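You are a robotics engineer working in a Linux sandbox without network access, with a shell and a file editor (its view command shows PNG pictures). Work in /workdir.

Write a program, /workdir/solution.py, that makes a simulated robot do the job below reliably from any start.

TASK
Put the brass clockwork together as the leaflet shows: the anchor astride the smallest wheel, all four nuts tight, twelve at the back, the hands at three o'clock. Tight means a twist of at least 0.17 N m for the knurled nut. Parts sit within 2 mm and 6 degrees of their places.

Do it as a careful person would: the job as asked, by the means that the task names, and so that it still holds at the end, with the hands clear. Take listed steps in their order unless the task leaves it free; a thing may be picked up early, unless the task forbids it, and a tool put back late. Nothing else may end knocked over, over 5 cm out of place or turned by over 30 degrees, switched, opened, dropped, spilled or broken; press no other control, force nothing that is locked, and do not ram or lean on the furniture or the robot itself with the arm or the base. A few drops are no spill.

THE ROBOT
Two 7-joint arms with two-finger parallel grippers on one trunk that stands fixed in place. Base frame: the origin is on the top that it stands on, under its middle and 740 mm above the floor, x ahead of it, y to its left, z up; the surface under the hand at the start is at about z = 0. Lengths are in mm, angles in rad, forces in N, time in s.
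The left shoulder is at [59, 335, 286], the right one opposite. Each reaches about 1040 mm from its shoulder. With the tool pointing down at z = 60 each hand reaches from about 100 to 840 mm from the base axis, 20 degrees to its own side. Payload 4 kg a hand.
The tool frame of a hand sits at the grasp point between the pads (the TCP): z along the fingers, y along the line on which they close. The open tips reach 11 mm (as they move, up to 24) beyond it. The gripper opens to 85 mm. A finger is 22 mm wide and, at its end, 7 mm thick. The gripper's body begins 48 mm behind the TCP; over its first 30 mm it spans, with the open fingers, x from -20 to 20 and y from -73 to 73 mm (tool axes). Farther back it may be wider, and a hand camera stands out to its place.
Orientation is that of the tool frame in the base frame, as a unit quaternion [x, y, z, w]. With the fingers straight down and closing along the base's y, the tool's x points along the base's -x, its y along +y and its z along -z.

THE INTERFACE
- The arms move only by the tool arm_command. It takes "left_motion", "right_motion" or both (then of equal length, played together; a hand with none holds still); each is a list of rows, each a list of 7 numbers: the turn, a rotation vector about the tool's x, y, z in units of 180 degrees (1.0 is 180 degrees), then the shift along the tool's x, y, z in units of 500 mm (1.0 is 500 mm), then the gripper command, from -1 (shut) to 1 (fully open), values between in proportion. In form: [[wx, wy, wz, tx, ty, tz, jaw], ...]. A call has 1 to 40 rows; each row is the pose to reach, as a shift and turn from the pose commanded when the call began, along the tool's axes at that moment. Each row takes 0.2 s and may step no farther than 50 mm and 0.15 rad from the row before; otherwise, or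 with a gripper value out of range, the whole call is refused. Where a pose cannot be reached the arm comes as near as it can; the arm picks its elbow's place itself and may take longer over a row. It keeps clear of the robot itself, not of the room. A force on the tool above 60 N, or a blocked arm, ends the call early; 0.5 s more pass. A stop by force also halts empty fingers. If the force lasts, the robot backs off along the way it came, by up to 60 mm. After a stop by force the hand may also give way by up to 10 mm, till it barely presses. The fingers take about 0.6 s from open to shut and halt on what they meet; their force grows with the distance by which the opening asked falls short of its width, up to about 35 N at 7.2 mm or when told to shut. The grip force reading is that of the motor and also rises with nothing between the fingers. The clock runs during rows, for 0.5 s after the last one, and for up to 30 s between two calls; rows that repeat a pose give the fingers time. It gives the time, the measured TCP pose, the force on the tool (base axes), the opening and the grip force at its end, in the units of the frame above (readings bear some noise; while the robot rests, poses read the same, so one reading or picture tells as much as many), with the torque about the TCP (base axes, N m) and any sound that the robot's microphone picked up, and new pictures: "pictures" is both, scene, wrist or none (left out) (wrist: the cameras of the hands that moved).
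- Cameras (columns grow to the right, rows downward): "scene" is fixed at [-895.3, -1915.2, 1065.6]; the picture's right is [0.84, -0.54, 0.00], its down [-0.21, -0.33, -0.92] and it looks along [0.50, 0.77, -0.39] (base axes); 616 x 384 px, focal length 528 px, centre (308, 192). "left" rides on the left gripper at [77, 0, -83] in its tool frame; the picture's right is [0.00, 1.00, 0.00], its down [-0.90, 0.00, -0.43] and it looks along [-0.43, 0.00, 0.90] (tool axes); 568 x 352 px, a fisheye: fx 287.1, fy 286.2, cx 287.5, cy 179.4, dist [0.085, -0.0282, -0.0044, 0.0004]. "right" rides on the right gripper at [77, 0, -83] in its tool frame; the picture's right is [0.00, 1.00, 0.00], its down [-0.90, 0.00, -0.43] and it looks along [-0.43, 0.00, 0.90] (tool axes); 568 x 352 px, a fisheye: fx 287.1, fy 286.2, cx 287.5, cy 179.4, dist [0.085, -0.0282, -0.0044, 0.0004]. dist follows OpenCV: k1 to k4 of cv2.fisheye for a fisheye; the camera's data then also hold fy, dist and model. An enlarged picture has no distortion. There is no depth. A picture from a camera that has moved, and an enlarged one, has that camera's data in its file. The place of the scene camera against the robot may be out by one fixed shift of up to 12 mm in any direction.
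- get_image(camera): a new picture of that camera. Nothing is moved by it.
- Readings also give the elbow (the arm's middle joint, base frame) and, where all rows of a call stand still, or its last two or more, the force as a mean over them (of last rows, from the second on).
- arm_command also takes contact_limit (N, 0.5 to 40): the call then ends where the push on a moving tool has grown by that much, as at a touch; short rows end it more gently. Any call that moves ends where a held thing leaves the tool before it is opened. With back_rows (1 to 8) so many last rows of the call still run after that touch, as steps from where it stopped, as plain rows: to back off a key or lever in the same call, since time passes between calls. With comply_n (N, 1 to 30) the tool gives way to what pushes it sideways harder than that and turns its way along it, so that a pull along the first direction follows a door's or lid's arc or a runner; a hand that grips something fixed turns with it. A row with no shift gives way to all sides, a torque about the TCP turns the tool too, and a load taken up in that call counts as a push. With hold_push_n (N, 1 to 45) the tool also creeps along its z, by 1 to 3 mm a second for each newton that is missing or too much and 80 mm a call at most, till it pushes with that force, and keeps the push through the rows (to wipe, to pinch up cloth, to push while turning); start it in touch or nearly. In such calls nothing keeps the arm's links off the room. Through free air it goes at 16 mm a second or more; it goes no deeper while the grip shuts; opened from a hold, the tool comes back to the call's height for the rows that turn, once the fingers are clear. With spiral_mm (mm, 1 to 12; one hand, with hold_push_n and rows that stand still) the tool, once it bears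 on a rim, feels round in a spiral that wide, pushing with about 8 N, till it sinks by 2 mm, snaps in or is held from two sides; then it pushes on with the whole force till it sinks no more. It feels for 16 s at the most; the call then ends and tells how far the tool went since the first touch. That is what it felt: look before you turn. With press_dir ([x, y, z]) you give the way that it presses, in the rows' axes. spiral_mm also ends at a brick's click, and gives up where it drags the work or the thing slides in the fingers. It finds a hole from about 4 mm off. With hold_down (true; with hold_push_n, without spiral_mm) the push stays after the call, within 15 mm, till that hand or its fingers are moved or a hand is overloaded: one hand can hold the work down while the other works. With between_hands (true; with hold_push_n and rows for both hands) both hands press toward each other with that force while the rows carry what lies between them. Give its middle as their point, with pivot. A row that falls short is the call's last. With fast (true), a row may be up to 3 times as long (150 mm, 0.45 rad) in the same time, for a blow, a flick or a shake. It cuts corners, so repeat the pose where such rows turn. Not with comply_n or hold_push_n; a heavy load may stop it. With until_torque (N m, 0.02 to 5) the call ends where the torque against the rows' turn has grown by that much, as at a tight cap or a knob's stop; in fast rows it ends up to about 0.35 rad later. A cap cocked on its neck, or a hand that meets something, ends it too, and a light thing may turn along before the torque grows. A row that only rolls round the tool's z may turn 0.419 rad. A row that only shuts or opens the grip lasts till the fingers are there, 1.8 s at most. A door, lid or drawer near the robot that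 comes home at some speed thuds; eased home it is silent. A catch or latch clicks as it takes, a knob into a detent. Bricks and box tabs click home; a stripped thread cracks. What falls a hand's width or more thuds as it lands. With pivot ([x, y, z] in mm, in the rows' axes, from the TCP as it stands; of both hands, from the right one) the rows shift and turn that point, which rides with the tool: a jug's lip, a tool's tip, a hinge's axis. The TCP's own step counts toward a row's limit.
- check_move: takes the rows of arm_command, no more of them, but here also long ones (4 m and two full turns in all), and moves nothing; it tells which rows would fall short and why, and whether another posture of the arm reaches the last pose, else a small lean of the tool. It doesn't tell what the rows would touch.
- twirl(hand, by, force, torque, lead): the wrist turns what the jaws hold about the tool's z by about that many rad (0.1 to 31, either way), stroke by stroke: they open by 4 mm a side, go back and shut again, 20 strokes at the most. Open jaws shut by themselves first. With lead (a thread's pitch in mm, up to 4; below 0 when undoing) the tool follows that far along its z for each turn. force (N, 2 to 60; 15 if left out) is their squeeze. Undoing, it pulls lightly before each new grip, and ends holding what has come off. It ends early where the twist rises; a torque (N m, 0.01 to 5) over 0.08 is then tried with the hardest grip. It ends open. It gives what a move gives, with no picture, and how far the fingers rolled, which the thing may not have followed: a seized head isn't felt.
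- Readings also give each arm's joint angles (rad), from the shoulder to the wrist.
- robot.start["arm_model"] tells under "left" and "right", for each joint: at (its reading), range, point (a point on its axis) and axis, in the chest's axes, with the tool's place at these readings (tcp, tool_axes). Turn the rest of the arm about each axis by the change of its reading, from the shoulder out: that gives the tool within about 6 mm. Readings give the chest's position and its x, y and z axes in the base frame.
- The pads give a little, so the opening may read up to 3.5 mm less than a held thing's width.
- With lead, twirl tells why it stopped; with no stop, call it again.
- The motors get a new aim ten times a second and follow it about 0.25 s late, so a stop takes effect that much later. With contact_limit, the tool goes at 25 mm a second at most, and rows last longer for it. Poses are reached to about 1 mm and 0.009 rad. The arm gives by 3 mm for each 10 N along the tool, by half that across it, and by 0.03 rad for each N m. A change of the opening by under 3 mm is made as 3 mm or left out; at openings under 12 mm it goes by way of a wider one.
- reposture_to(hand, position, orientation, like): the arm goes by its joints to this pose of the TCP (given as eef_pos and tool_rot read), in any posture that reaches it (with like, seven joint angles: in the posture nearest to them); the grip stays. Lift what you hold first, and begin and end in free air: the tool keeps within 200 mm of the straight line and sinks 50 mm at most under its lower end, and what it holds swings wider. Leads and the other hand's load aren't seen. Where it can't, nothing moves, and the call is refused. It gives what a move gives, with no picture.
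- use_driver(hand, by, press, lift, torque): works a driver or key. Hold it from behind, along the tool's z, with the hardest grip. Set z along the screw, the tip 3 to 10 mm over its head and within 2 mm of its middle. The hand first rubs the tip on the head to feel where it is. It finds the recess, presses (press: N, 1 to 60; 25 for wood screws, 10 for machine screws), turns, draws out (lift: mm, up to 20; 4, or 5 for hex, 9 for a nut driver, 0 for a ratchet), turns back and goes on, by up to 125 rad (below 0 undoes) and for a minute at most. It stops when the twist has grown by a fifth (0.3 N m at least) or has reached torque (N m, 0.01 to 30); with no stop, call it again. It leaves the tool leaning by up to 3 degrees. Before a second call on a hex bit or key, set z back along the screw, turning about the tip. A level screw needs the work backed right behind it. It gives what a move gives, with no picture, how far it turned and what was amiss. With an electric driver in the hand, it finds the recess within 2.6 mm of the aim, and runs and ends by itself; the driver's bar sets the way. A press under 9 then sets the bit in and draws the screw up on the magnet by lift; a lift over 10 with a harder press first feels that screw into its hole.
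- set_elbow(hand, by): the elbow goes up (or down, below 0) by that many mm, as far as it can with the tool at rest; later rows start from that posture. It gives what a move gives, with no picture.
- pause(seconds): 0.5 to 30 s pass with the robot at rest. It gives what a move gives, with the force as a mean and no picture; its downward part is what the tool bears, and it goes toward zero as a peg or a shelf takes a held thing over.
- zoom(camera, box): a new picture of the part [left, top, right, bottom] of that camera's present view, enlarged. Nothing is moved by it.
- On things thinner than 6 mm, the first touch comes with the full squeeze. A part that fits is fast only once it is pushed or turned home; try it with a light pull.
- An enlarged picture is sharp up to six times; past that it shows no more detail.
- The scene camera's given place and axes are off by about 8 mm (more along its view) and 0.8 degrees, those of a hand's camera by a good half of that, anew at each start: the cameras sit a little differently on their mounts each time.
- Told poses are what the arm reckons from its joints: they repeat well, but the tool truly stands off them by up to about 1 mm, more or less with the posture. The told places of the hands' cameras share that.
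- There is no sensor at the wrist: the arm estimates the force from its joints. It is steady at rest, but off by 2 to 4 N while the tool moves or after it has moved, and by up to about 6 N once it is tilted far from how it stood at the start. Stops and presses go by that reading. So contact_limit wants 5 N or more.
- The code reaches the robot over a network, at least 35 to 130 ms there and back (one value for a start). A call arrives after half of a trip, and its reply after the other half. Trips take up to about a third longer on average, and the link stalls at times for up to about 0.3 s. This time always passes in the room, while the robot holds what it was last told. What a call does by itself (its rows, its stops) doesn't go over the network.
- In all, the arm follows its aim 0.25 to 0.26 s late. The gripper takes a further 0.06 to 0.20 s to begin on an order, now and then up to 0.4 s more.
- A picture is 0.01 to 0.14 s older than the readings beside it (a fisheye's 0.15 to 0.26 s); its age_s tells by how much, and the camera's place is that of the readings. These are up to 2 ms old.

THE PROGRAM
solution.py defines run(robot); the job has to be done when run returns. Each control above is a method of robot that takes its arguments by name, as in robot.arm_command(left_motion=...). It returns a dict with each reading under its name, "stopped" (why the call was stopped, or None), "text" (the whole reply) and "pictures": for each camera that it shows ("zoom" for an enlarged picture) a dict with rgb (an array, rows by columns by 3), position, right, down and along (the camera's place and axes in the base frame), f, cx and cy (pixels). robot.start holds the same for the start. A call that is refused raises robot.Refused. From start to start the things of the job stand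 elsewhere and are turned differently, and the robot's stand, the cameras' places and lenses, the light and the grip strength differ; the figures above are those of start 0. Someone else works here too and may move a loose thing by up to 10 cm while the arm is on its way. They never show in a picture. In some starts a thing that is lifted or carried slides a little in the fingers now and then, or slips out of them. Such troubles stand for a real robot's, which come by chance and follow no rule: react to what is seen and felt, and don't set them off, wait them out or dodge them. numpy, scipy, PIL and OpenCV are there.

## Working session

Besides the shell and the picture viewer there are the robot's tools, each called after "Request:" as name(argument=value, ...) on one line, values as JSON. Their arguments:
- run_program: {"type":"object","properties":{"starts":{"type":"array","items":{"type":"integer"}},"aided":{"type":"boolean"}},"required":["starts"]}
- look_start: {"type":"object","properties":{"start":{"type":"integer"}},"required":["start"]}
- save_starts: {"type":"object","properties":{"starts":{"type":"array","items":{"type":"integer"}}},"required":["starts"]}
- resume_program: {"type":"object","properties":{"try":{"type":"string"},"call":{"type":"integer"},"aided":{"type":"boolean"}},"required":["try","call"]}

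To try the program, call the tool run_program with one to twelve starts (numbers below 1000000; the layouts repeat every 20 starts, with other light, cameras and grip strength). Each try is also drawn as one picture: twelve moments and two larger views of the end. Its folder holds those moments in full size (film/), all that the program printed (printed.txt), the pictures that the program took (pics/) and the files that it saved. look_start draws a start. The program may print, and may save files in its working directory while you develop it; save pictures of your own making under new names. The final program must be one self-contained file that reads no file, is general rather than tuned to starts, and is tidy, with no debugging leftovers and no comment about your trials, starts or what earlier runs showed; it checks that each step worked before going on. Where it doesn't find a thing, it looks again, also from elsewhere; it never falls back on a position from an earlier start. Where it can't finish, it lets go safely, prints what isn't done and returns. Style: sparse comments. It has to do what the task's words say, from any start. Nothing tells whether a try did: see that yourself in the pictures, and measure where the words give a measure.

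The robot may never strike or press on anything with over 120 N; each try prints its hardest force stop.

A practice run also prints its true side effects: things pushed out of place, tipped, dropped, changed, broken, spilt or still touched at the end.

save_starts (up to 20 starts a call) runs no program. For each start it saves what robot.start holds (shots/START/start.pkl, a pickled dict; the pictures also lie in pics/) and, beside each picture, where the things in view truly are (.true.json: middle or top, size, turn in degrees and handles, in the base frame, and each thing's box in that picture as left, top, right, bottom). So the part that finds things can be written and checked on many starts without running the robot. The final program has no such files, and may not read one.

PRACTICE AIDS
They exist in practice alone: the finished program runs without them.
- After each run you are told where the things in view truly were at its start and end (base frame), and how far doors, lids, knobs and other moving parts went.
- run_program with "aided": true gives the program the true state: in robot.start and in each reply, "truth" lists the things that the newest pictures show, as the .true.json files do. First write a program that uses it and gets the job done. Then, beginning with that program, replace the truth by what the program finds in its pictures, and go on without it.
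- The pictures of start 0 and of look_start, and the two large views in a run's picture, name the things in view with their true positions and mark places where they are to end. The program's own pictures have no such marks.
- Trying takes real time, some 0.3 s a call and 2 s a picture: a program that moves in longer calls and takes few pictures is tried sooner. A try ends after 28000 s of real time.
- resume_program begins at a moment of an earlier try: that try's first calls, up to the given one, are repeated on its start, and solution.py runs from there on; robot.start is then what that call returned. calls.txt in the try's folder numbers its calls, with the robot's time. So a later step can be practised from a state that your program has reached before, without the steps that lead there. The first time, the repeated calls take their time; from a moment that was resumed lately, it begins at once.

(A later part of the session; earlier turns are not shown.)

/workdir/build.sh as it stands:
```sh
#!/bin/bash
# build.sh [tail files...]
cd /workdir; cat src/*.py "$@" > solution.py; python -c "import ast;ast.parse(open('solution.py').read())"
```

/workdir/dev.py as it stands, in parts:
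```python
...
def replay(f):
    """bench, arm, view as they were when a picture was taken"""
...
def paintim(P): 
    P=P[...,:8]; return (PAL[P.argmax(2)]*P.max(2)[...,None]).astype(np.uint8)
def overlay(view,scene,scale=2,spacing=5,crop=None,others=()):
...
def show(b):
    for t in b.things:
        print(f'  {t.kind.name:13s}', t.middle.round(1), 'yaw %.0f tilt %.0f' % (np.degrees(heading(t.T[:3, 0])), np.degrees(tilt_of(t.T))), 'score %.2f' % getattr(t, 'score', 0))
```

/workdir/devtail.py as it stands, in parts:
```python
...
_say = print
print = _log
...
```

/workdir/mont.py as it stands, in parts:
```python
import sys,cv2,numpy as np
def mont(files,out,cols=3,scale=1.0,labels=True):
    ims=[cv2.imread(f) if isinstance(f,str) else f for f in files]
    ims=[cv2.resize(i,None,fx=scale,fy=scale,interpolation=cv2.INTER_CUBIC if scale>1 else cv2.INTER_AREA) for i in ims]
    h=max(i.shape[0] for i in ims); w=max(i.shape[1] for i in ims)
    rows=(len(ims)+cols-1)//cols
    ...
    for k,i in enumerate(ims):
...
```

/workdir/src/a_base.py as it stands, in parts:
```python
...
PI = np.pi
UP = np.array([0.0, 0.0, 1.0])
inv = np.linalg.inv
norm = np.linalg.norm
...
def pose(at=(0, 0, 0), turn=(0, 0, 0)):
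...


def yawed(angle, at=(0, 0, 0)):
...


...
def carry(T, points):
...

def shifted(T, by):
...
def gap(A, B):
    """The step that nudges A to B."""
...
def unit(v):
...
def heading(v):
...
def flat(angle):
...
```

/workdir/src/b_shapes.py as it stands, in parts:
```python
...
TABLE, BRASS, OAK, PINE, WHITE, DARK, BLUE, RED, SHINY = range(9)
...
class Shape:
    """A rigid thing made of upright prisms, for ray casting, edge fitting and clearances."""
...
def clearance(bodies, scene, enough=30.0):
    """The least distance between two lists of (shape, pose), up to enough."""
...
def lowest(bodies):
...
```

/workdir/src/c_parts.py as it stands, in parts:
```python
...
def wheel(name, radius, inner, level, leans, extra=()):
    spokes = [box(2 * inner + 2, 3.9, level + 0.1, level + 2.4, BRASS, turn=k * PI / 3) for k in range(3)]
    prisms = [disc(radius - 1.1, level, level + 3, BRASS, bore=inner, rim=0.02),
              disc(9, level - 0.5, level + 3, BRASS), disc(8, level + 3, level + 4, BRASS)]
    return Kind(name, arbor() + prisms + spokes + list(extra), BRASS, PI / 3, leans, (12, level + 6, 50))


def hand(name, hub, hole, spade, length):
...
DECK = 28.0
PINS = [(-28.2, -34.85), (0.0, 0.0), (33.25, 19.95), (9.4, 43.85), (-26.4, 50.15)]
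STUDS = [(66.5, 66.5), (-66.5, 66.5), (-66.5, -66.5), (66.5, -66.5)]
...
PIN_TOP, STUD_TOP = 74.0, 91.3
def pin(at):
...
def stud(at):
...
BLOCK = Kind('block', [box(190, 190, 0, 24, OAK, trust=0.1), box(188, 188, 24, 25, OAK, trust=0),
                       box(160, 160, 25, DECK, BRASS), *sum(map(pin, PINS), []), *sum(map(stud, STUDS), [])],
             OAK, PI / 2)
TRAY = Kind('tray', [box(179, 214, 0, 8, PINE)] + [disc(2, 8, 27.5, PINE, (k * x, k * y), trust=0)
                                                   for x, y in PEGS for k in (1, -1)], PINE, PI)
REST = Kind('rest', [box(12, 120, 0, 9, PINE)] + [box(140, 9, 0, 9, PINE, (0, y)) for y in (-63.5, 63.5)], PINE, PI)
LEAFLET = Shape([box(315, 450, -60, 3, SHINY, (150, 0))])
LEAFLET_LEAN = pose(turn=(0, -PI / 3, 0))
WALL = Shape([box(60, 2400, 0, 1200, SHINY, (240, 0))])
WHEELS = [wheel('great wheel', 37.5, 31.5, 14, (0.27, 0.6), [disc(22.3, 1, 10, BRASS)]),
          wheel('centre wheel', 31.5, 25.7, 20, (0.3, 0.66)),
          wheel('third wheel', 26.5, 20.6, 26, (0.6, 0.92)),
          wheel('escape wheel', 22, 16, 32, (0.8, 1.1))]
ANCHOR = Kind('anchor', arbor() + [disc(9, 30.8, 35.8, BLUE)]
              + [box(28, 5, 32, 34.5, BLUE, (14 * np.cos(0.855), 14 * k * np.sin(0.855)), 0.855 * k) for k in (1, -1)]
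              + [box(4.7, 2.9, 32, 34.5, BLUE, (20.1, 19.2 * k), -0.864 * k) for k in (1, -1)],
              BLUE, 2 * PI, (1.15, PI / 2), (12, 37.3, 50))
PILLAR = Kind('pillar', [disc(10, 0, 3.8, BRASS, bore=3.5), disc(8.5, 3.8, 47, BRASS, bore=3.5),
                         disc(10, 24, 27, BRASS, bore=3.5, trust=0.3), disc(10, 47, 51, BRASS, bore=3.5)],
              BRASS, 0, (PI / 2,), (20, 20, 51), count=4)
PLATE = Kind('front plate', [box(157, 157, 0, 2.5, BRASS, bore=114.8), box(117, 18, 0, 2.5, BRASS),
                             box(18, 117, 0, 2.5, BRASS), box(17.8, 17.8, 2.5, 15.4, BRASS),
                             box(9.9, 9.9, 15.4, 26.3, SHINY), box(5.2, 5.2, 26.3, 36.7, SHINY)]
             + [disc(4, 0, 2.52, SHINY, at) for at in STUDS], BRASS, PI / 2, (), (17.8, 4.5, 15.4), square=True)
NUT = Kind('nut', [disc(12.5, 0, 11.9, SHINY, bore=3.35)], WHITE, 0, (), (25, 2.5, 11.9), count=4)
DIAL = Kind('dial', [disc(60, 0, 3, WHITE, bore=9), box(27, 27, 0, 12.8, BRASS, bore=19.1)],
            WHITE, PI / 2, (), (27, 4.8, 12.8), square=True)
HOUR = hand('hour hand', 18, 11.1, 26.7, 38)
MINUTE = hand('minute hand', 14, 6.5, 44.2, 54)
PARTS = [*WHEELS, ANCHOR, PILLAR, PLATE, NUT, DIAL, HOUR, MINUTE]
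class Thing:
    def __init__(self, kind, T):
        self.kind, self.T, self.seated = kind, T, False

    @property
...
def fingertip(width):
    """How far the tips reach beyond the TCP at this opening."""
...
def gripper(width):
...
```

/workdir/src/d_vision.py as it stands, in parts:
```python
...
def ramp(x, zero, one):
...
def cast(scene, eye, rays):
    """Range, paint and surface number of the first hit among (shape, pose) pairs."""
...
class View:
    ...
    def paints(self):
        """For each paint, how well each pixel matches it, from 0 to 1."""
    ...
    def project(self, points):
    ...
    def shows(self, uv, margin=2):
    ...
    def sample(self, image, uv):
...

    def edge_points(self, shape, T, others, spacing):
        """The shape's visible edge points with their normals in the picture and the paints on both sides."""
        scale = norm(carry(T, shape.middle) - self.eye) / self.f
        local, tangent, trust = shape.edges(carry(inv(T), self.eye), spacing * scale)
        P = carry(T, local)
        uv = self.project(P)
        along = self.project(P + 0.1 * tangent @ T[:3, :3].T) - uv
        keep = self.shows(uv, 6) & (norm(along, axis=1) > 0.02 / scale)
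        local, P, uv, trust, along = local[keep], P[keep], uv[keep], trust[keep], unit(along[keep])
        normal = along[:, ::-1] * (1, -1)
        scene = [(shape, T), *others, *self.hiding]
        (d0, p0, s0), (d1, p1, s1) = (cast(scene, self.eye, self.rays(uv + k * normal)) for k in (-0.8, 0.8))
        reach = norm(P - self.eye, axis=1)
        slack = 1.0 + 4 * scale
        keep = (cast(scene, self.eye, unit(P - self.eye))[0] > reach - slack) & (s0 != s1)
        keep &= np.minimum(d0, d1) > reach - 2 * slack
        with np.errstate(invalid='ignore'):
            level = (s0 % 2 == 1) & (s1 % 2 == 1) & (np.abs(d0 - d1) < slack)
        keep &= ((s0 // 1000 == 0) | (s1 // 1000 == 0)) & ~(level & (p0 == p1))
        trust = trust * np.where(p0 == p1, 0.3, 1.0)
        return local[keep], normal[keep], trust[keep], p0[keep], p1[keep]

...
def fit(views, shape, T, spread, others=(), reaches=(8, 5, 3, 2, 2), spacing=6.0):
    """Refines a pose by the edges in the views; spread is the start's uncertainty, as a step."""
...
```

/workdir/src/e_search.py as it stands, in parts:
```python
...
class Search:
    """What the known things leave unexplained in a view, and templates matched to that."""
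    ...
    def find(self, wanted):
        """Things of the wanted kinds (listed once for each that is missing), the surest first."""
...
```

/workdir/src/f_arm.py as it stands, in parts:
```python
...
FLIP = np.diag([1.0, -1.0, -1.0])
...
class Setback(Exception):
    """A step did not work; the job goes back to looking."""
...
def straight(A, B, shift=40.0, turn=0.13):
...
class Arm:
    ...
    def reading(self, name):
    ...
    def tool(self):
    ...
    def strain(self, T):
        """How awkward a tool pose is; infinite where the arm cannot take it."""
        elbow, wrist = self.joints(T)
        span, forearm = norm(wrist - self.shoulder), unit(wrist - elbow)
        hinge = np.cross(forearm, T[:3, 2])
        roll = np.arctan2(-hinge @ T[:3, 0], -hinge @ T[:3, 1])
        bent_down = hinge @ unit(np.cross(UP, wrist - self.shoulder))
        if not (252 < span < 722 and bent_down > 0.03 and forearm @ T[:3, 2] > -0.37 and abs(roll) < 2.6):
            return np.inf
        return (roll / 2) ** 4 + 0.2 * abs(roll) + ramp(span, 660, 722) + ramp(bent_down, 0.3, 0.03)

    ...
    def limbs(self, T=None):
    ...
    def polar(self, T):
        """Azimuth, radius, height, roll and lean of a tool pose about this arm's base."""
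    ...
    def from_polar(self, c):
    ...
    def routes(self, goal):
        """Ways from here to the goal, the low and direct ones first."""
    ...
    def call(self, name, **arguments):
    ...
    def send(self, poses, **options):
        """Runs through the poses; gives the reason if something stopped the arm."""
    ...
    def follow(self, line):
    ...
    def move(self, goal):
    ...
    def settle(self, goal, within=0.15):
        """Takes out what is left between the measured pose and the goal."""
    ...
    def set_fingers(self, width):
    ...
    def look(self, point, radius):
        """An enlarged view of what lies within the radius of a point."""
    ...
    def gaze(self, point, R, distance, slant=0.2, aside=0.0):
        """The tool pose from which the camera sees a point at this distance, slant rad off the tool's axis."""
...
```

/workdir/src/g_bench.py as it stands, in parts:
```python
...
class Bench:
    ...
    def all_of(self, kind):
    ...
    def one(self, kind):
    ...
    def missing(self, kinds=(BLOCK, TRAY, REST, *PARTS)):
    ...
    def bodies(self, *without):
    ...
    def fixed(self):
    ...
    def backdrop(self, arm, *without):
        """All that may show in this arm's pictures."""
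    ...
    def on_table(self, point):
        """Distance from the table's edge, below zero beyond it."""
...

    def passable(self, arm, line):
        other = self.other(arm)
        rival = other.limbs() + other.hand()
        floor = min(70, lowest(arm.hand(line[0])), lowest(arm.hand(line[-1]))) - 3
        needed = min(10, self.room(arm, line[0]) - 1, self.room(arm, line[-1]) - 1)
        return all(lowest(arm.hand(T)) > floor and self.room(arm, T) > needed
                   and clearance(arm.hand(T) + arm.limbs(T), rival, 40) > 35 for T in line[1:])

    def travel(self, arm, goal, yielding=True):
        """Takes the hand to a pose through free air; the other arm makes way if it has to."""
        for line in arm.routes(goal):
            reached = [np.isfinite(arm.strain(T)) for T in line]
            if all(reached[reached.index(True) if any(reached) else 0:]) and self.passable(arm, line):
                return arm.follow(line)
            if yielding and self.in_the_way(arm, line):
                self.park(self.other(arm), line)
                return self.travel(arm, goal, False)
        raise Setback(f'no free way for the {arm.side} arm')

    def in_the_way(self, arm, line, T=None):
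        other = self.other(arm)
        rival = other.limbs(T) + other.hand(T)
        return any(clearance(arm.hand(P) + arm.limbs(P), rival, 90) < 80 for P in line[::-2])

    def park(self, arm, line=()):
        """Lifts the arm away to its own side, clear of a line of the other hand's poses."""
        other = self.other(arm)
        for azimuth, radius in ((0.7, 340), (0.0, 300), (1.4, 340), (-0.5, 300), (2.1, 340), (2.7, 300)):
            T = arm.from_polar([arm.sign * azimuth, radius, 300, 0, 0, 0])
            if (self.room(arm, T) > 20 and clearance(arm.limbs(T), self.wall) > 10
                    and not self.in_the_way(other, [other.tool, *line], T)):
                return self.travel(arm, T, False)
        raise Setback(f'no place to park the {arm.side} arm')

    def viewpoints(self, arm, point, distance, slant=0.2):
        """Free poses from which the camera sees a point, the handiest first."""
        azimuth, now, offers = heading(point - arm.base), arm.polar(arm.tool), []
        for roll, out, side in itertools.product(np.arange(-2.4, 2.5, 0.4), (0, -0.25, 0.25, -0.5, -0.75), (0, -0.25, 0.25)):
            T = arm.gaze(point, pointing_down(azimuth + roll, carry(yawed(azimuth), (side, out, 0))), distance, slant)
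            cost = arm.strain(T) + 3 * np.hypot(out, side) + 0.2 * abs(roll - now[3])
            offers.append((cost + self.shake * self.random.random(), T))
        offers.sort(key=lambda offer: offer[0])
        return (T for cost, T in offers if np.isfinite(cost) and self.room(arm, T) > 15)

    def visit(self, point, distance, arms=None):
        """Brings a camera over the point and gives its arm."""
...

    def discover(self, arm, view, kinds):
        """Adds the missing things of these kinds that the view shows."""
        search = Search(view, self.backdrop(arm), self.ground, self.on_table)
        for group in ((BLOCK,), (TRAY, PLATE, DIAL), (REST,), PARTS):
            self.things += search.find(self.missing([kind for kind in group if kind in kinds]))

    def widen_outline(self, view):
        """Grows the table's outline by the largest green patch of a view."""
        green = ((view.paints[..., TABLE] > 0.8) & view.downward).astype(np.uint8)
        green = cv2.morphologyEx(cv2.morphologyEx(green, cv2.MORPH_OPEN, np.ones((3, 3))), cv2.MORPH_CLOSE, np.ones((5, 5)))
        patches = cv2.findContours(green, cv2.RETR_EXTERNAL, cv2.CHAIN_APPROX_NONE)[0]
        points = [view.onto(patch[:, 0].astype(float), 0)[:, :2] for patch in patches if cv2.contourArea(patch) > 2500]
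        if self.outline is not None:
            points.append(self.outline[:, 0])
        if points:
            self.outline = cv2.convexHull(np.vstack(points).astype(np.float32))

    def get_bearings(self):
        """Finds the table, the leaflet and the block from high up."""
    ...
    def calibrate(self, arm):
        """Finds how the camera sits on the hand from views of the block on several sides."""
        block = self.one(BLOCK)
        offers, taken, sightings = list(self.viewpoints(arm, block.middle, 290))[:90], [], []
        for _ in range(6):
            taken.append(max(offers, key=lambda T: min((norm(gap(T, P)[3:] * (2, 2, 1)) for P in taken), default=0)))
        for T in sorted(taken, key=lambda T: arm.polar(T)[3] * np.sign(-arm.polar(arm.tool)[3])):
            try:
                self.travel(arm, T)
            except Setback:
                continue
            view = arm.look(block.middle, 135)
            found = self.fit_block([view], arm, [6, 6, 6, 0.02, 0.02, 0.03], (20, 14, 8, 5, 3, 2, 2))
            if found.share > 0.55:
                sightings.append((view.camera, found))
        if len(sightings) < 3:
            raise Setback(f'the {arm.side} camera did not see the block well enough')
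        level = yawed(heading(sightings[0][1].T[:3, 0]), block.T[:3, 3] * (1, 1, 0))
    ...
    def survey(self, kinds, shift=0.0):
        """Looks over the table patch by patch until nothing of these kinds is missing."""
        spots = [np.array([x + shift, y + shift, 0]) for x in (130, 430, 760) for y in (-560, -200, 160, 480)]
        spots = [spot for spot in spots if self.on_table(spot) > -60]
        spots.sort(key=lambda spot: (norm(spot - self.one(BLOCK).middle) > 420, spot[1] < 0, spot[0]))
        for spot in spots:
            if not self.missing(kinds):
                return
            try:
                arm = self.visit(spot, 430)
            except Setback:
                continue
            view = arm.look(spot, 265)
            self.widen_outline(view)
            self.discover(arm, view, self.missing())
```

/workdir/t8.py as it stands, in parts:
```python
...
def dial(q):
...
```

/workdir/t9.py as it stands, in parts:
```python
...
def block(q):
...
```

```bash
cd /workdir; python - <<'E'
s=open('src/g_bench.py').read()
old=s[s.index("    def travel(self, arm, goal, yielding=True):"):s.index("    def viewpoints(")]
new='''    def travel(self, arm, goal, yielding=True):
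        """Takes the hand to a pose through free air; the other arm makes way if it has to."""
        for line in arm.routes(goal):
            reached = [np.isfinite(arm.strain(T)) for T in line]
            if not all(reached[np.argmax(reached):]):
                continue
            if yielding and self.elbow_room(arm, line) < 60 and self.park(self.other(arm), line):
                yielding = False
            if self.passable(arm, line):
                return arm.follow(line)
        raise Setback(f'no free way for the {arm.side} arm')

    def elbow_room(self, arm, line, T=None):
        """Clearance of an arm along a line of poses from the other one, as it stands or at T."""
        other = self.other(arm)
        rival = other.limbs(T) + other.hand(T)
        return min(clearance(arm.hand(P) + arm.limbs(P), rival, 120) for P in line[::-2])

    def park(self, arm, line=()):
        """Lifts the arm away to its own side, clear of a line of the other hand's poses."""
        other, offers = self.other(arm), []
        line = [other.tool, *line]
        for azimuth, radius in ((0.7, 340), (0.1, 300), (1.4, 340), (-0.5, 300), (2.1, 340), (2.7, 300)):
            T = arm.from_polar([arm.sign * azimuth, radius, 300, 0, 0, 0])
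            if self.room(arm, T) > 20 and clearance(arm.limbs(T), self.wall) > 10:
                offers.append((self.elbow_room(other, line, T) - 3 * len(offers), T))
                if offers[-1][0] > 100:
                    break
        room, T = max(offers, key=lambda offer: offer[0], default=(0, None))
        if room > self.elbow_room(other, line):
            self.travel(arm, T, False)
            return True
        return False

'''
s=s.replace(old,new)
old=s[s.index("    def passable(self, arm, line):"):s.index("    def travel(")]
new='''    def passable(self, arm, line):
        floor = min(70, lowest(arm.hand(line[0])), lowest(arm.hand(line[-1]))) - 3
        needed = min(10, self.room(arm, line[0]) - 1, self.room(arm, line[-1]) - 1)
        return (all(lowest(arm.hand(T)) > floor and self.room(arm, T) > needed for T in line[1:])
                and self.elbow_room(arm, line) > 12)

'''
s=s.replace(old,new)
old=s[s.index("    def discover("):s.index("    def widen_outline(")]
new='''    def discover(self, arm, view, kinds=(BLOCK, TRAY, REST, *PARTS)):
        """Forgets the loose parts that are gone from this view and adds the missing things that it shows."""
        for thing in list(self.things):
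            if thing.kind in PARTS and not thing.seated and thing is not arm.load:
                if view.presence(*thing.body, self.backdrop(arm, thing)) < 0.2:
                    self.things.remove(thing)
        if not self.missing(kinds):
            return
        search = Search(view, self.backdrop(arm), self.ground, self.on_table)
        for group in ((BLOCK,), (TRAY, PLATE, DIAL), (REST,), PARTS):
            self.things += search.find(self.missing([kind for kind in group if kind in kinds]))

'''
s=s.replace(old,new)
s=s.replace("            self.discover(arm, view, self.missing())","            self.discover(arm, view)")
s=s.replace('''        for T in sorted(taken, key=lambda T: arm.polar(T)[3] * np.sign(-arm.polar(arm.tool)[3])):
            try:
                self.travel(arm, T)
''','''        taken.sort(key=lambda T: -arm.polar(T)[3] * arm.polar(arm.tool)[3])
        for T, distance in zip(taken, itertools.cycle((310, 215))):
            nearer = arm.gaze(block.middle, T[:3, :3], distance)
            try:
                self.travel(arm, nearer if np.isfinite(arm.strain(nearer)) and self.room(arm, nearer) > 15 else T)
''')
open('src/g_bench.py','w').write(s)
s=open('src/d_vision.py').read()
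s=s.replace('''    def edge_points(self''','''    def presence(self, shape, T, others):
        """How much of the shape's paint shows where it should; 1 where too little of it is in sight."""
        middle = carry(T, shape.middle)
        across = np.dstack([*np.mgrid[-12:13, -12:13], np.zeros((25, 25))]).reshape(-1, 3) * shape.radius / 12
        points = middle + across @ self.camera[:3, :3].T
        uv = self.project(points)
        paint = cast([(shape, T)], self.eye, unit(points - self.eye))[1]
        due = (paint != TABLE) & (paint != SHINY)
        seen = due & self.shows(uv) & (cast([(shape, T), *others, *self.hiding], self.eye, unit(points - self.eye))[2] < 1000)
        if seen.sum() < 0.7 * max(1, due.sum()):
            return 1.0
        u, v = np.rint(uv[seen]).astype(int).T
        return self.paints[v, u, paint[seen]].mean()

    def edge_points(self''')
open('src/d_vision.py','w').write(s)
s=open('src/c_parts.py').read()
s=s.replace("BRASS, PI / 3, leans, (12, level + 6, 50))","BRASS, PI / 3, leans, (12, max(30, level + 6), 50))")
s=s.replace('''        self.kind, self.T, self.seated = kind, T, False
''','''        self.kind, self.T = kind, T
        self.seated, self.oriented = False, kind is not DIAL
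''')
open('src/c_parts.py','w').write(s)
E
cat > src/h_job.py <<'E'


# ---------------------------------------------------------------- the job

ROUND = np.arange(24) * PI / 12
SQUARE = np.arange(4) * PI / 2


class Step:
    """A part and its seat on its host.

    turns: the yaws at which it may sit.
    guide: what it slides onto; entry: how far above the seat the fit begins.
    """

    def __init__(self, kind, host, seat, turns, guide, entry):
        self.kind, self.host, self.seat, self.turns = kind, host, np.array(seat, float), turns
        self.guide, self.entry = Shape(guide), entry
        self.clear = self.guide.high[2] - seat[2]
        self.part = None


def leaflet_steps():
    post = [prism for prism in PLATE.shape.prisms if prism[8] > 3]
    astride = heading(np.subtract(PINS[3], PINS[4]))
    top = DECK + 51
    return [*(Step(kind, BLOCK, (*at, DECK), ROUND, pin(at), PIN_TOP - DECK) for kind, at in zip(WHEELS, PINS)),
            Step(ANCHOR, BLOCK, (*PINS[4], DECK), [astride], pin(PINS[4]), PIN_TOP - DECK),
            *(Step(PILLAR, BLOCK, (*at, DECK), ROUND, stud(at), STUD_TOP - DECK) for at in STUDS),
            Step(PLATE, BLOCK, (0, 0, top), SQUARE, sum(map(stud, STUDS), []), STUD_TOP - top),
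            *(Step(NUT, BLOCK, (*at, top + 2.5), ROUND, stud(at), STUD_TOP - top - 2.5) for at in STUDS),
            Step(DIAL, PLATE, (0, 0, 2.5), [0], post, 12.9),
            Step(HOUR, PLATE, (0, 0, 15.4), [-PI / 2], post, 10.9),
            Step(MINUTE, PLATE, (0, 0, 26.3), [0], post, 10.4)]


def grips(kind, leans):
    """Tool poses in a part's frame, leaning about the line on which the fingers close."""
    width, low, _ = kind.hold
    for lean, roll in itertools.product(leans, SQUARE if kind.square else ROUND):
        R = yawed(roll)[:3, :3] @ pose(turn=(0, lean, 0))[:3, :3] @ FLIP
        side = -1 if lean < 0 else 1
        corner = side * max(-7, 11 - 14 * abs(lean)) * flat(roll) + (low - min(1.5, 4 * abs(lean))) * UP
        yield lean, pose(corner - R @ (11 * side, 0, fingertip(width)), R)


class Job(Bench):
    def __init__(self, robot):
        super().__init__(robot)
        self.steps = leaflet_steps()

    def seats(self, step):
        return [self.one(step.host).T @ yawed(turn, step.seat) for turn in step.turns]

    # Planning

    def effort(self, arm, T, kind, without=(), rise=(0, 18, 45)):
        """How awkward it is to stand at T round a part of this kind, coming from above; infinite if it cannot be."""
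        cost = max(arm.strain(shifted(T, z * UP)) for z in (0, rise[-1]))
        if not np.isfinite(cost):
            return np.inf
        shape = gripper(round(kind.hold[0] + 10))
        hands = [(shape, shifted(T, z * UP)) for z in rise]
        near = clearance(hands, self.bodies(*without), 10)
        tall = clearance(hands, self.fixed(), 35)
        if near < 1.5 or tall < 10 or lowest(hands[:1]) < 0.8:
            return np.inf
        return cost + 2 * ramp(near, 10, 1.5) + 2 * ramp(tall, 35, 10)

    def cheapest(self, offers, price, count=1):
        """The cheapest of (bound, ...) offers by a price that is never below the bound."""
        offers = sorted(((offer[0], offer[0] + self.shake * self.random.random(), offer[1:])
                         for offer in offers if np.isfinite(offer[0])), key=lambda offer: offer[1])
        best, choice = np.inf, None
        for bound, shaken, offer in offers:
            if shaken >= best:
                break
            cost = price(*offer) + shaken - bound
            if cost < best:
                best, choice = cost, offer
        return best, choice

    def best_stand(self, arm, thing, grip, goals, hurry=0.0):
        """The cost and the goal of the handiest way to put a gripped thing down."""
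        def turning(goal):
            return hurry * norm(gap(arm.tool, goal @ grip)[3:])

        cost, choice = self.cheapest(((arm.strain(goal @ grip) + turning(goal), goal) for goal in goals),
                                     lambda goal: self.effort(arm, goal @ grip, thing.kind, [thing]) + turning(goal))
        return cost, choice and choice[0]

    def taking(self, arm, thing, grip):
        T = thing.T @ grip
        if clearance([(gripper(round(thing.kind.hold[0] + 10)), T)], [thing.body], 1) < 0.3:
            return np.inf
        return self.effort(arm, T, thing.kind, [thing])

    def plan_direct(self, thing, step, arms):
        """An arm and an upright grip that take a part all the way to its seat."""
        seats, memo = self.seats(step), {}

        def price(arm, grip):
            key = (arm, None if len(seats) > 1 else grip.tobytes())
            if key not in memo:
                memo[key] = self.best_stand(arm, thing, grip, seats)[0]
            return memo[key] + self.taking(arm, thing, grip) if np.isfinite(memo[key]) else np.inf

        return self.cheapest(((arm.strain(thing.T @ grip), arm, grip) for arm in arms
                              for _, grip in grips(thing.kind, [0])), price)

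    def free_spots(self, thing, step):
        """Bare places on the table within easy reach of an arm that can do the step, the nearest first."""
        grip = next(grips(thing.kind, [0]))[1]
        around = [self.one(step.host).T @ yawed(turn, step.seat) for turn in ROUND]
        able = [arm for arm in self.arms if np.isfinite(self.best_stand(arm, thing, grip, around)[0])]
        radius = norm(thing.kind.shape.skin[:, :2], axis=1).max()
        spots = np.dstack([*np.mgrid[100:800:25, -700:700:25], np.full((28, 56), 5)]).reshape(-1, 3).astype(float)
        room = np.min([shape.distance(carry(inv(T), spots + z * UP)) for z in (0, 30)
                       for shape, T in self.bodies(thing) + self.fixed()], axis=0) - radius
        reach = np.array([norm((spots - arm.base)[:, :2], axis=1) for arm in able]).reshape(-1, len(spots))
        good = (room > 25) & ((reach > 290) & (reach < 660)).any(0)
        cost = norm(spots - thing.middle, axis=1) + 0.5 * norm(spots - around[0][:3, 3], axis=1) - 4 * np.minimum(room, 70)
        return [spot * (1, 1, 0) for spot in spots[good][np.argsort(cost[good])] if self.on_table(spot) > radius + 60]

    def plan_relay(self, thing, step, arms):
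        """An arm and a grip that stand a part upright on a handier spot."""
        spots = self.free_spots(thing, step)

        def price(arm, lean, grip):
            cost = self.taking(arm, thing, grip) + 2 * abs(lean)
            return cost + self.best_spot(arm, thing, grip, spots)[0] if np.isfinite(cost) else cost

        leans = np.r_[0, np.outer(np.arange(0.15, 1.1, 0.15), (1, -1)).ravel()]
        cost, choice = self.cheapest(((arm.strain(thing.T @ grip) + 2 * abs(lean), arm, lean, grip) for arm in arms
                                      for lean, grip in grips(thing.kind, leans)), price)
        return cost, choice and choice[::2]

    def best_spot(self, arm, thing, grip, spots):
        def handy(spot):
            return any(arm.strain(yawed(turn, spot) @ grip) < 0.9 for turn in ROUND[::2])

        for spot in itertools.islice(filter(handy, spots[:150]), 3):
            cost, goal = self.best_stand(arm, thing, grip, [yawed(turn, spot) for turn in ROUND])
            if goal is not None:
                return cost, goal
        return np.inf, None

    def plan(self, thing, step, arms):
        """The arm, its grip, and whether that is the last one."""
        cost, choice = self.plan_direct(thing, step, arms)
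        if choice:
            return *choice, True
        cost, choice = self.plan_relay(thing, step, arms)
        if choice:
            return *choice, False
        raise Setback(f'no grip on the {thing.kind.name}')

    # Looking at parts

    def examine(self, arm, thing, views, spread=(4, 4, 4, 0.08, 0.08, 0.1), reach=3.0):
        """Refines a part's pose, searching its edges within reach mm; tells whether it is there."""
        pixels = reach * views[-1].f / norm(views[-1].eye - thing.middle)
        others = self.backdrop(arm, thing)
        found = fit(views, *thing.body, spread, others, np.r_[np.geomspace(max(3, pixels), 2.5, 5), 2.5])
        print(f'{thing.kind.name}: share {found.share:.2f} moved', gap(thing.T, found.T) * (1, 1, 1, 1e3, 1e3, 1e3))
        if found.share < 0.45:
            return False
        thing.T = found.T
        if thing.kind is DIAL:
            self.find_twelve(thing, views, others)
        return True

    def find_twelve(self, dial, views, others):
        """Turns the dial's frame so that its y points to the red mark."""
        patch = np.dstack([*np.mgrid[-3:4, 49:58], np.full((7, 9), 3)]).reshape(-1, 3)
        red = np.zeros(4)
        for view, k in itertools.product(views, range(4)):
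            uv = view.project(carry(dial.T @ yawed(SQUARE[k]), patch))
            red[k] += (view.sample(view.paints[..., RED], uv[None]) * view.shows(uv)).mean()
        if red.max() > max(0.12, 3 * np.sort(red)[2]):
            dial.T, dial.oriented = dial.T @ yawed(SQUARE[red.argmax()]), True

    def look_at(self, arm, thing):
        return arm.look(thing.middle, 1.15 * thing.kind.shape.radius + 8)

    def stand_off(self, arm, T, offsets):
        """Goes to the first free one of these offsets from T, given along the tool's axes."""
        for offset in offsets:
            P = T @ pose(offset)
            if np.isfinite(arm.strain(P)) and self.room(arm, P) > 5 and lowest(arm.hand(P)) > 20:
                return self.travel(arm, P)
        raise Setback('no room to look')

    def locate(self, kind):
        """A loose part of this kind, looked for until it is found."""
        for shift in (0, 140, -90, 70):
            loose = [thing for thing in self.all_of(kind) if not thing.seated]
            if loose:
                return min(loose, key=lambda thing: norm(thing.middle - self.one(BLOCK).middle) + 300 * self.shake * self.random.random())
            self.survey([kind], shift)
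        raise Setback(f'the {kind.name} is nowhere in sight')

    def search_near(self, point, kinds):
        """Looks for missing things round a point, from two sides if need be."""
        for distance in (260, 340):
            if self.missing(kinds):
                arm = self.visit(point + self.random.normal(0, 15, 3) * (1, 1, 0), distance)
                self.discover(arm, arm.look(point, 0.6 * distance))

    def lose(self, thing, why):
        self.things.remove(thing)
        self.search_near(thing.middle * (1, 1, 0), [thing.kind])
        raise Setback(f'the {thing.kind.name} {why}')

    # Handling

    def fetch(self, step):
        """Ends with a part for this step held upright and gives the arm."""
        for _ in range(4):
            thing = self.locate(step.kind)
            arm, grip, last = self.plan(thing, step, self.arms)
            arm.width = step.kind.hold[0] + 30
            self.stand_off(arm, thing.T @ grip, [(x, y, -z) for z in (90, 140) for x, y in
                                                 ((-55, 35), (-55, -35), (0, 55), (0, -55), (0, 0))])
            self.discover(arm, arm.look(thing.middle, 130))
            if thing not in self.things:
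                self.search_near(thing.middle * (1, 1, 0), [thing.kind])
                raise Setback(f'the {thing.kind.name} has been moved')
            views = [self.look_at(arm, thing)]
            if not self.examine(arm, thing, views, reach=5):
                self.lose(thing, 'is not where it was')
            for _ in range(2):
                arm, grip, last = self.plan(thing, step, [arm])
                arm.width = step.kind.hold[0] + 10
                self.stand_off(arm, thing.T @ grip, [(0, 0, -z) for z in (32, 45, 60, 80)])
                views.append(self.look_at(arm, thing))
                if not self.examine(arm, thing, views) or views[-1].presence(*thing.body, self.backdrop(arm, thing)) < 0.3:
                    self.lose(thing, 'is not where it was')
                arm, grip, last = self.plan_nearby(arm, thing, step, grip, last)
                if grip is not None:
                    break
            else:
                raise Setback(f'the {thing.kind.name} gives no steady grip')
            self.take(arm, thing, grip)
            if last:
                return arm
            self.set_aside(arm, step)
        raise Setback(f'the {step.kind.name} does not come to hand')

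    def plan_nearby(self, arm, thing, step, grip, last):
        """Keeps a planned grip if it is still good after a closer look."""
        T = thing.T @ grip
        good = norm(gap(arm.tool, T)[3:]) < 0.2 and np.isfinite(self.taking(arm, thing, grip))
        if good and last:
            good = thing.oriented and np.isfinite(self.best_stand(arm, thing, grip, self.seats(step))[0])
        return arm, grip if good else None, last

    def take(self, arm, thing, grip):
        T, width = thing.T @ grip, thing.kind.hold[0]
        before = T @ pose((0, 0, -max(20, thing.kind.hold[2] - thing.kind.hold[1] + 5)))
        arm.move(before)
        arm.settle(before, 0.3)
        stop = arm.send(straight(before, T, 4) + [T] * 2, contact_limit=8)
        if stop:
            raise Setback(f'the fingers met something: {stop}')
        arm.settle(T, 0.4)
        arm.set_fingers(0)
        print('gripped', arm.opening, arm.reading('finger_force'), arm.reading('wrist_force'), gap(arm.tool, T))
        if not width - 4 < arm.opening < width + 2:
            arm.set_fingers(width + 10)
            arm.move(before)
            self.lose(thing, 'was missed')
        arm.load, arm.load_in_tool = thing, inv(arm.tool) @ thing.T
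        arm.move(shifted(arm.tool, 28 * UP))
        arm.move(shifted(arm.tool, max(5, 80 - lowest(arm.hand())) * UP))

    def gauge(self, arm):
        """Measures how the part sits in the fingers."""
        thing = arm.load
        views = [self.look_at(arm, thing)]
        if not any(self.examine(arm, thing, views, (2, 2, 2, 0.05, 0.05, 0.05), reach) for reach in (1.5, 5)):
            raise Setback(f'the {thing.kind.name} does not sit in the fingers as it should')
        arm.load_in_tool = inv(arm.tool) @ thing.T

    def lower(self, arm, goal, marks):
        """Goes down onto a goal by the heights above it; gives the height at which it touched or ended."""
        stop = arm.send([shifted(goal, z * UP) for z in marks], contact_limit=6)
        print('lowered', stop, gap(goal, arm.tool), arm.reading('wrist_force'))
        return arm.tool[2, 3] - goal[2, 3]

    def let_go(self, arm):
        thing, arm.load = arm.load, None
        arm.set_fingers(thing.kind.hold[0] + 9)
        arm.move(shifted(arm.tool, (thing.kind.hold[2] - thing.kind.hold[1] + 22) * UP))
        return thing

    def set_aside(self, arm, step):
        """Stands the held part upright on a free spot."""
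        thing = arm.load
        goal = self.best_spot(arm, thing, inv(arm.load_in_tool), self.free_spots(thing, step))[1]
        if goal is None:
            raise Setback(f'no spot for the {thing.kind.name}')
        self.travel(arm, shifted(goal @ inv(arm.load_in_tool), 70 * UP))
        self.gauge(arm)
        T = goal @ inv(arm.load_in_tool)
        arm.move(shifted(T, 8 * UP))
        self.lower(arm, T, np.arange(7, -4, -0.8))
        self.let_go(arm)

    def sight_seat(self, arm, step):
        """Measures the host and then the guide itself; gives the shift of the guide on the host."""
        host = self.one(step.host)
        others = self.backdrop(arm, host)
        top = carry(host.T, step.seat + step.clear * UP)
        view = arm.look(top, 110 if step.kind is PLATE else 60)
        found = fit([view], *host.body, (3, 3, 0.4, 0.001, 0.001, 0.02), others, (14, 8, 5, 3, 2, 2))
        print(f'{host.kind.name}: share {found.share:.2f} moved', gap(host.T, found.T) * (1, 1, 1, 1e3, 1e3, 1e3))
        if found.share < 0.45:
            raise Setback(f'the {host.kind.name} is not where it was')
        host.T = found.T
        if step.kind is not PLATE:
            view = arm.look(top - 10 * UP, 25)
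        found = fit([view], step.guide, host.T, (0.4, 0.4, 0.2, 1e-4, 1e-4, 0.002), others + [host.body], (5, 3, 2))
        print(f'guide: share {found.share:.2f} moved', gap(host.T, found.T) * (1, 1, 1, 1e3, 1e3, 1e3))
        return found.T @ inv(host.T) if found.share > 0.5 else np.eye(4)

    def insert(self, arm, step):
        thing = arm.load
        for attempt in range(4):
            seat = self.best_stand(arm, thing, inv(arm.load_in_tool), self.seats(step), 0.15 + attempt)[1]
            if seat is None:
                raise Setback(f'no stand for seating the {thing.kind.name}')
            on_host = inv(self.one(step.host).T) @ seat
            back = 0 if thing.kind is PLATE else norm(thing.kind.shape.skin[:, :2], axis=1).max() + 12
            rise = max(step.clear, STUD_TOP + 4 - seat[2, 3]) + 10
            self.stand_off(arm, seat @ inv(arm.load_in_tool), [(-back, 0, -rise), (0, back, -rise), (0, -back, -rise),
                                                               (0, 0, -rise - 30)])
            self.gauge(arm)
            seat = self.sight_seat(arm, step) @ self.one(step.host).T @ on_host
            T = seat @ inv(arm.load_in_tool)
            arm.follow([arm.tool, shifted(T, rise * UP), shifted(T, (step.clear + 3) * UP)])
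            arm.settle(shifted(T, (step.clear + 3) * UP))
            marks = np.r_[np.arange(step.clear + 2, step.entry + 2, -4), np.arange(step.entry + 2, step.entry - 4, -1),
                          np.arange(step.entry - 4, 3, -4), np.arange(3, -3, -0.8)]
            height = self.lower(arm, T, marks)
            if thing.kind is NUT or height < 1.2:
                return
            arm.move(shifted(arm.tool, (rise - height) * UP))
        raise Setback(f'the {thing.kind.name} does not go home')

    def tighten(self, arm):
        for _ in range(4):
            reply = arm.call('twirl', hand=arm.side, by=31, force=15, torque=0.28, lead=1.0)
            print(reply['text'], {k: v for k, v in reply.items() if not k.startswith(('left', 'right', 'text', 'chest'))})
            if reply['stopped']:
                break

    def confirm(self, arm, thing, step):
        seat = min(self.seats(step), key=lambda seat: norm(gap(seat, thing.T)[3:]))
        thing.T = seat
        there = self.examine(arm, thing, [self.look_at(arm, thing)], (0.7, 0.7, 1.5, 0.01, 0.01, 0.1), 2)
        miss = gap(seat, thing.T)
        print('confirm', there, miss)
        thing.seated, step.part = True, thing
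        if thing.kind is PLATE:
            thing.T = thing.T @ yawed(-round(heading((inv(self.one(BLOCK).T) @ thing.T)[:3, 0]) / SQUARE[1]) * SQUARE[1])

    def assemble(self, step):
        arm = self.fetch(step)
        self.insert(arm, step)
        if step.kind is NUT:
            self.tighten(arm)
        self.confirm(arm, self.let_go(arm), step)
E
cat >> devtail.py <<'E'
def checkpoint(b, name):
    _pk.dump(dict(arms=[(a.mount, a.gains, a.width, b.things.index(a.load) if a.load in b.things else None, a.load_in_tool, a.camera_in_tool) for a in b.arms],
                  things=[(t.kind.name, t.T, t.seated, t.oriented) for t in b.things], outline=b.outline, wall=b.wall[1][1],
                  steps=[b.things.index(s.part) if s.part in b.things else None for s in b.steps]), open(f'ck_{name}.pkl', 'wb'))
    print(f'== checkpoint {name} after call {_C[0]}')
_C = [0]
class _Count:
    def __init__(s, r): s._r = r; s.start = r.start; s.Refused = r.Refused
    def __getattr__(s, n):
        f = getattr(s._r, n)
        def g(**k):
            _C[0] += 1
            return f(**k)
        return g
def restore(robot, blob):
    d = _pk.loads(blob); robot.start = dict(robot.start); robot.start['arm_model'] = d['arm_model']; robot.start['pictures'] = d['pictures']
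    b = Job(robot); K = {k.name: k for k in [*PARTS, BLOCK, TRAY, REST]}
    for name, T, seated, oriented in d['things']:
        t = Thing(K[name], T); t.seated, t.oriented = seated, oriented; b.things.append(t)
    for a, (m, g, w, l, H, c) in zip(b.arms, d['arms']):
        a.mount, a.gains, a.width, a.load, a.load_in_tool, a.camera_in_tool = m, g, w, (None if l is None else b.things[l]), H, c
    b.outline = d['outline']; b.wall = [(LEAFLET, d['wall'] @ LEAFLET_LEAN), (WALL, d['wall'])]
    for s, k in zip(b.steps, d['steps']): s.part = None if k is None else b.things[k]
    return b
E
python - <<'E'
s=open('/workdir/devtail.py').read()
s=s.replace("outline=b.outline, wall=b.wall[1][1],\n                  steps","outline=b.outline, wall=b.wall[1][1], arm_model=b.arms[0].robot.start['arm_model'],\n                  pictures={a.side: {**a.lens, 'rgb': np.zeros(a.lens['rgb'].shape[:2] + (0,))} for a in b.arms},\n                  steps")
open('/workdir/devtail.py','w').write(s)
E
cat > x_main.py <<'E'

def run(robot):
    robot = _Count(robot)
    try:
        if BLOB:
            b = restore(robot, BLOB); _C[0] = CALLS
        else:
            b = Job(robot)
            b.get_bearings()
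            for arm in b.arms:
                b.calibrate(arm)
                print(arm.side, gap(np.eye(4), arm.mount) * [1, 1, 1, 1e3, 1e3, 1e3], np.abs(b.last_misfit).max())
            b.survey(PARTS)
            show(b)
        for n, step in enumerate(b.steps[:LAST]):
            if step.part is None:
                checkpoint(b, n)
                b.assemble(step)
        checkpoint(b, LAST)
    except Exception:
        print(_tb.format_exc()); _say(_tb.format_exc()[-300:])
E
cat > mk.py <<'E'
"""mk.py [last step] [run dir] [checkpoint]"""
import sys,subprocess,re
last=int(sys.argv[1]) if len(sys.argv)>1 else 99; blob=b''; calls=0
if len(sys.argv)>3:
    blob=open(f'{sys.argv[2]}/ck_{sys.argv[3]}.pkl','rb').read()
    calls=int(re.findall(rf'checkpoint {sys.argv[3]} after call (\d+)',open(sys.argv[2]+'/log.txt').read())[-1]); print('resume at call',calls)
open('x_cfg.py','w').write(f'\nBLOB={blob!r}\nCALLS={calls}\nLAST={last}\n')
subprocess.run(['./build.sh','devtail.py','x_cfg.py','x_main.py'])
E
python - <<'E'
from dev import *
b,arm,v=replay('runs/011_start22/v020.pkl'); b.discover(arm,v)
for st in b.steps[:11]:
    t=time.time(); th=b.locate(st.kind)
    try: a,g,last=b.plan(th,st,b.arms); print(st.kind.name,a.side,last,a.polar(th.T@g),round(time.time()-t,1))
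    except Setback as e: print(e)
E
python mk.py 11
```

```text
great wheel left True [ -0.58 437.2   56.77   0.3   -0.16   0.25] 0.2
centre wheel right True [  1.1  690.97  47.25  -0.37  -0.63  -0.12] 0.1
third wheel right True [  1.12 464.2   63.18  -0.08  -0.01   0.  ] 0.2
escape wheel right True [  1.42 371.83  61.46  -0.79   0.     0.01] 0.2
anchor right True [  1.16 642.35  61.31  -0.4   -0.    -0.  ] 0.2
pillar left True [ -1.48 490.35  43.89   0.17   0.     0.  ] 0.0
pillar left True [ -1.48 490.35  43.89   0.17   0.     0.  ] 0.0
pillar left True [ -1.48 490.35  43.89   0.17   0.     0.  ] 0.0
pillar left True [ -1.48 490.35  43.89   0.17   0.     0.  ] 0.0Traceback (most recent call last):
  File "<stdin>", line 4, in <module>
  File "/workdir/src/h_job.py", line 200, in locate
    self.survey([kind], shift)
    ~~~~~~~~~~~^^^^^^^^^^^^^^^
  File "/workdir/src/g_bench.py", line 220, in survey
    arm = self.visit(spot, 430)
  File "/workdir/src/g_bench.py", line 112, in visit
    self.travel(arm, T)
    ~~~~~~~~~~~^^^^^^^^
  File "/workdir/src/g_bench.py", line 69, in travel
    if yielding and self.elbow_room(arm, line) < 60 and self.park(self.other(arm), line):
                                                        ~~~~~~~~~^^^^^^^^^^^^^^^^^^^^^^^
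  File "/workdir/src/g_bench.py", line 93, in park
    self.travel(arm, T, False)
    ~~~~~~~~~~~^^^^^^^^^^^^^^^
  File "/workdir/src/g_bench.py", line 72, in travel
    return arm.follow(line)
           ~~~~~~~~~~^^^^^^
  File "/workdir/src/f_arm.py", line 162, in follow
    stop = self.send(rows + [rows[-1]] * 2)
  File "/workdir/src/f_arm.py", line 150, in send
    reply = self.call('arm_command', **{self.side + '_motion': self.rows(batch)}, pictures='none', **options)
  File "/workdir/src/f_arm.py", line 133, in call
    reply = getattr(self.robot, name)(**arguments)
            ~~~~~~~^^^^^^^^^^^^^^^^^^
AttributeError: 'Fake' object has no attribute 'arm_command'
```

```bash
cd /workdir; python - <<'E'
s=open('src/f_arm.py').read()
s=s.replace("""        return (roll / 2) ** 4 + 0.2 * abs(roll) + ramp(span, 660, 722) + ramp(bent_down, 0.3, 0.03)""","""        across = ramp(-self.sign * T[1, 3], 0, 330)
        return (roll / 2) ** 4 + 0.2 * abs(roll) + ramp(span, 660, 722) + ramp(bent_down, 0.3, 0.03) + across""")
open('src/f_arm.py','w').write(s)
E
python - <<'E'
from dev import *
ims=[]
for k in (19,20):
    b,arm,v=replay(f'runs/011_start22/v0{k}.pkl')
    print([(t.kind.name,round(float(v.presence(*t.body,b.backdrop(arm,t))),2)) for t in b.things])
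    b.discover(arm,v); print([k.name for k in b.missing()]); ims+=[overlay(v,b.bodies(),1),paintim(v.paints)]
mont(ims,'v/a.png',4,0.8)
E
python mk.py 11
```

```text
[('block', 0.96), ('tray', 1.0), ('escape wheel', 1.0), ('third wheel', 1.0), ('anchor', 1.0), ('pillar', 0.36), ('minute hand', 1.0), ('hour hand', 1.0), ('great wheel', 1.0), ('centre wheel', 1.0)]
['rest', 'dial']
[('block', 0.93), ('tray', 1.0), ('escape wheel', 1.0), ('third wheel', 1.0), ('anchor', 1.0), ('pillar', 1.0), ('minute hand', 1.0), ('hour hand', 0.87), ('great wheel', 1.0), ('centre wheel', 1.0), ('front plate', 0.15), ('nut', 0.98), ('nut', 0.97), ('nut', 0.95), ('pillar', 0.84), ('nut', 0.95), ('pillar', 1.0), ('pillar', 1.0)]
['rest', 'front plate']
```

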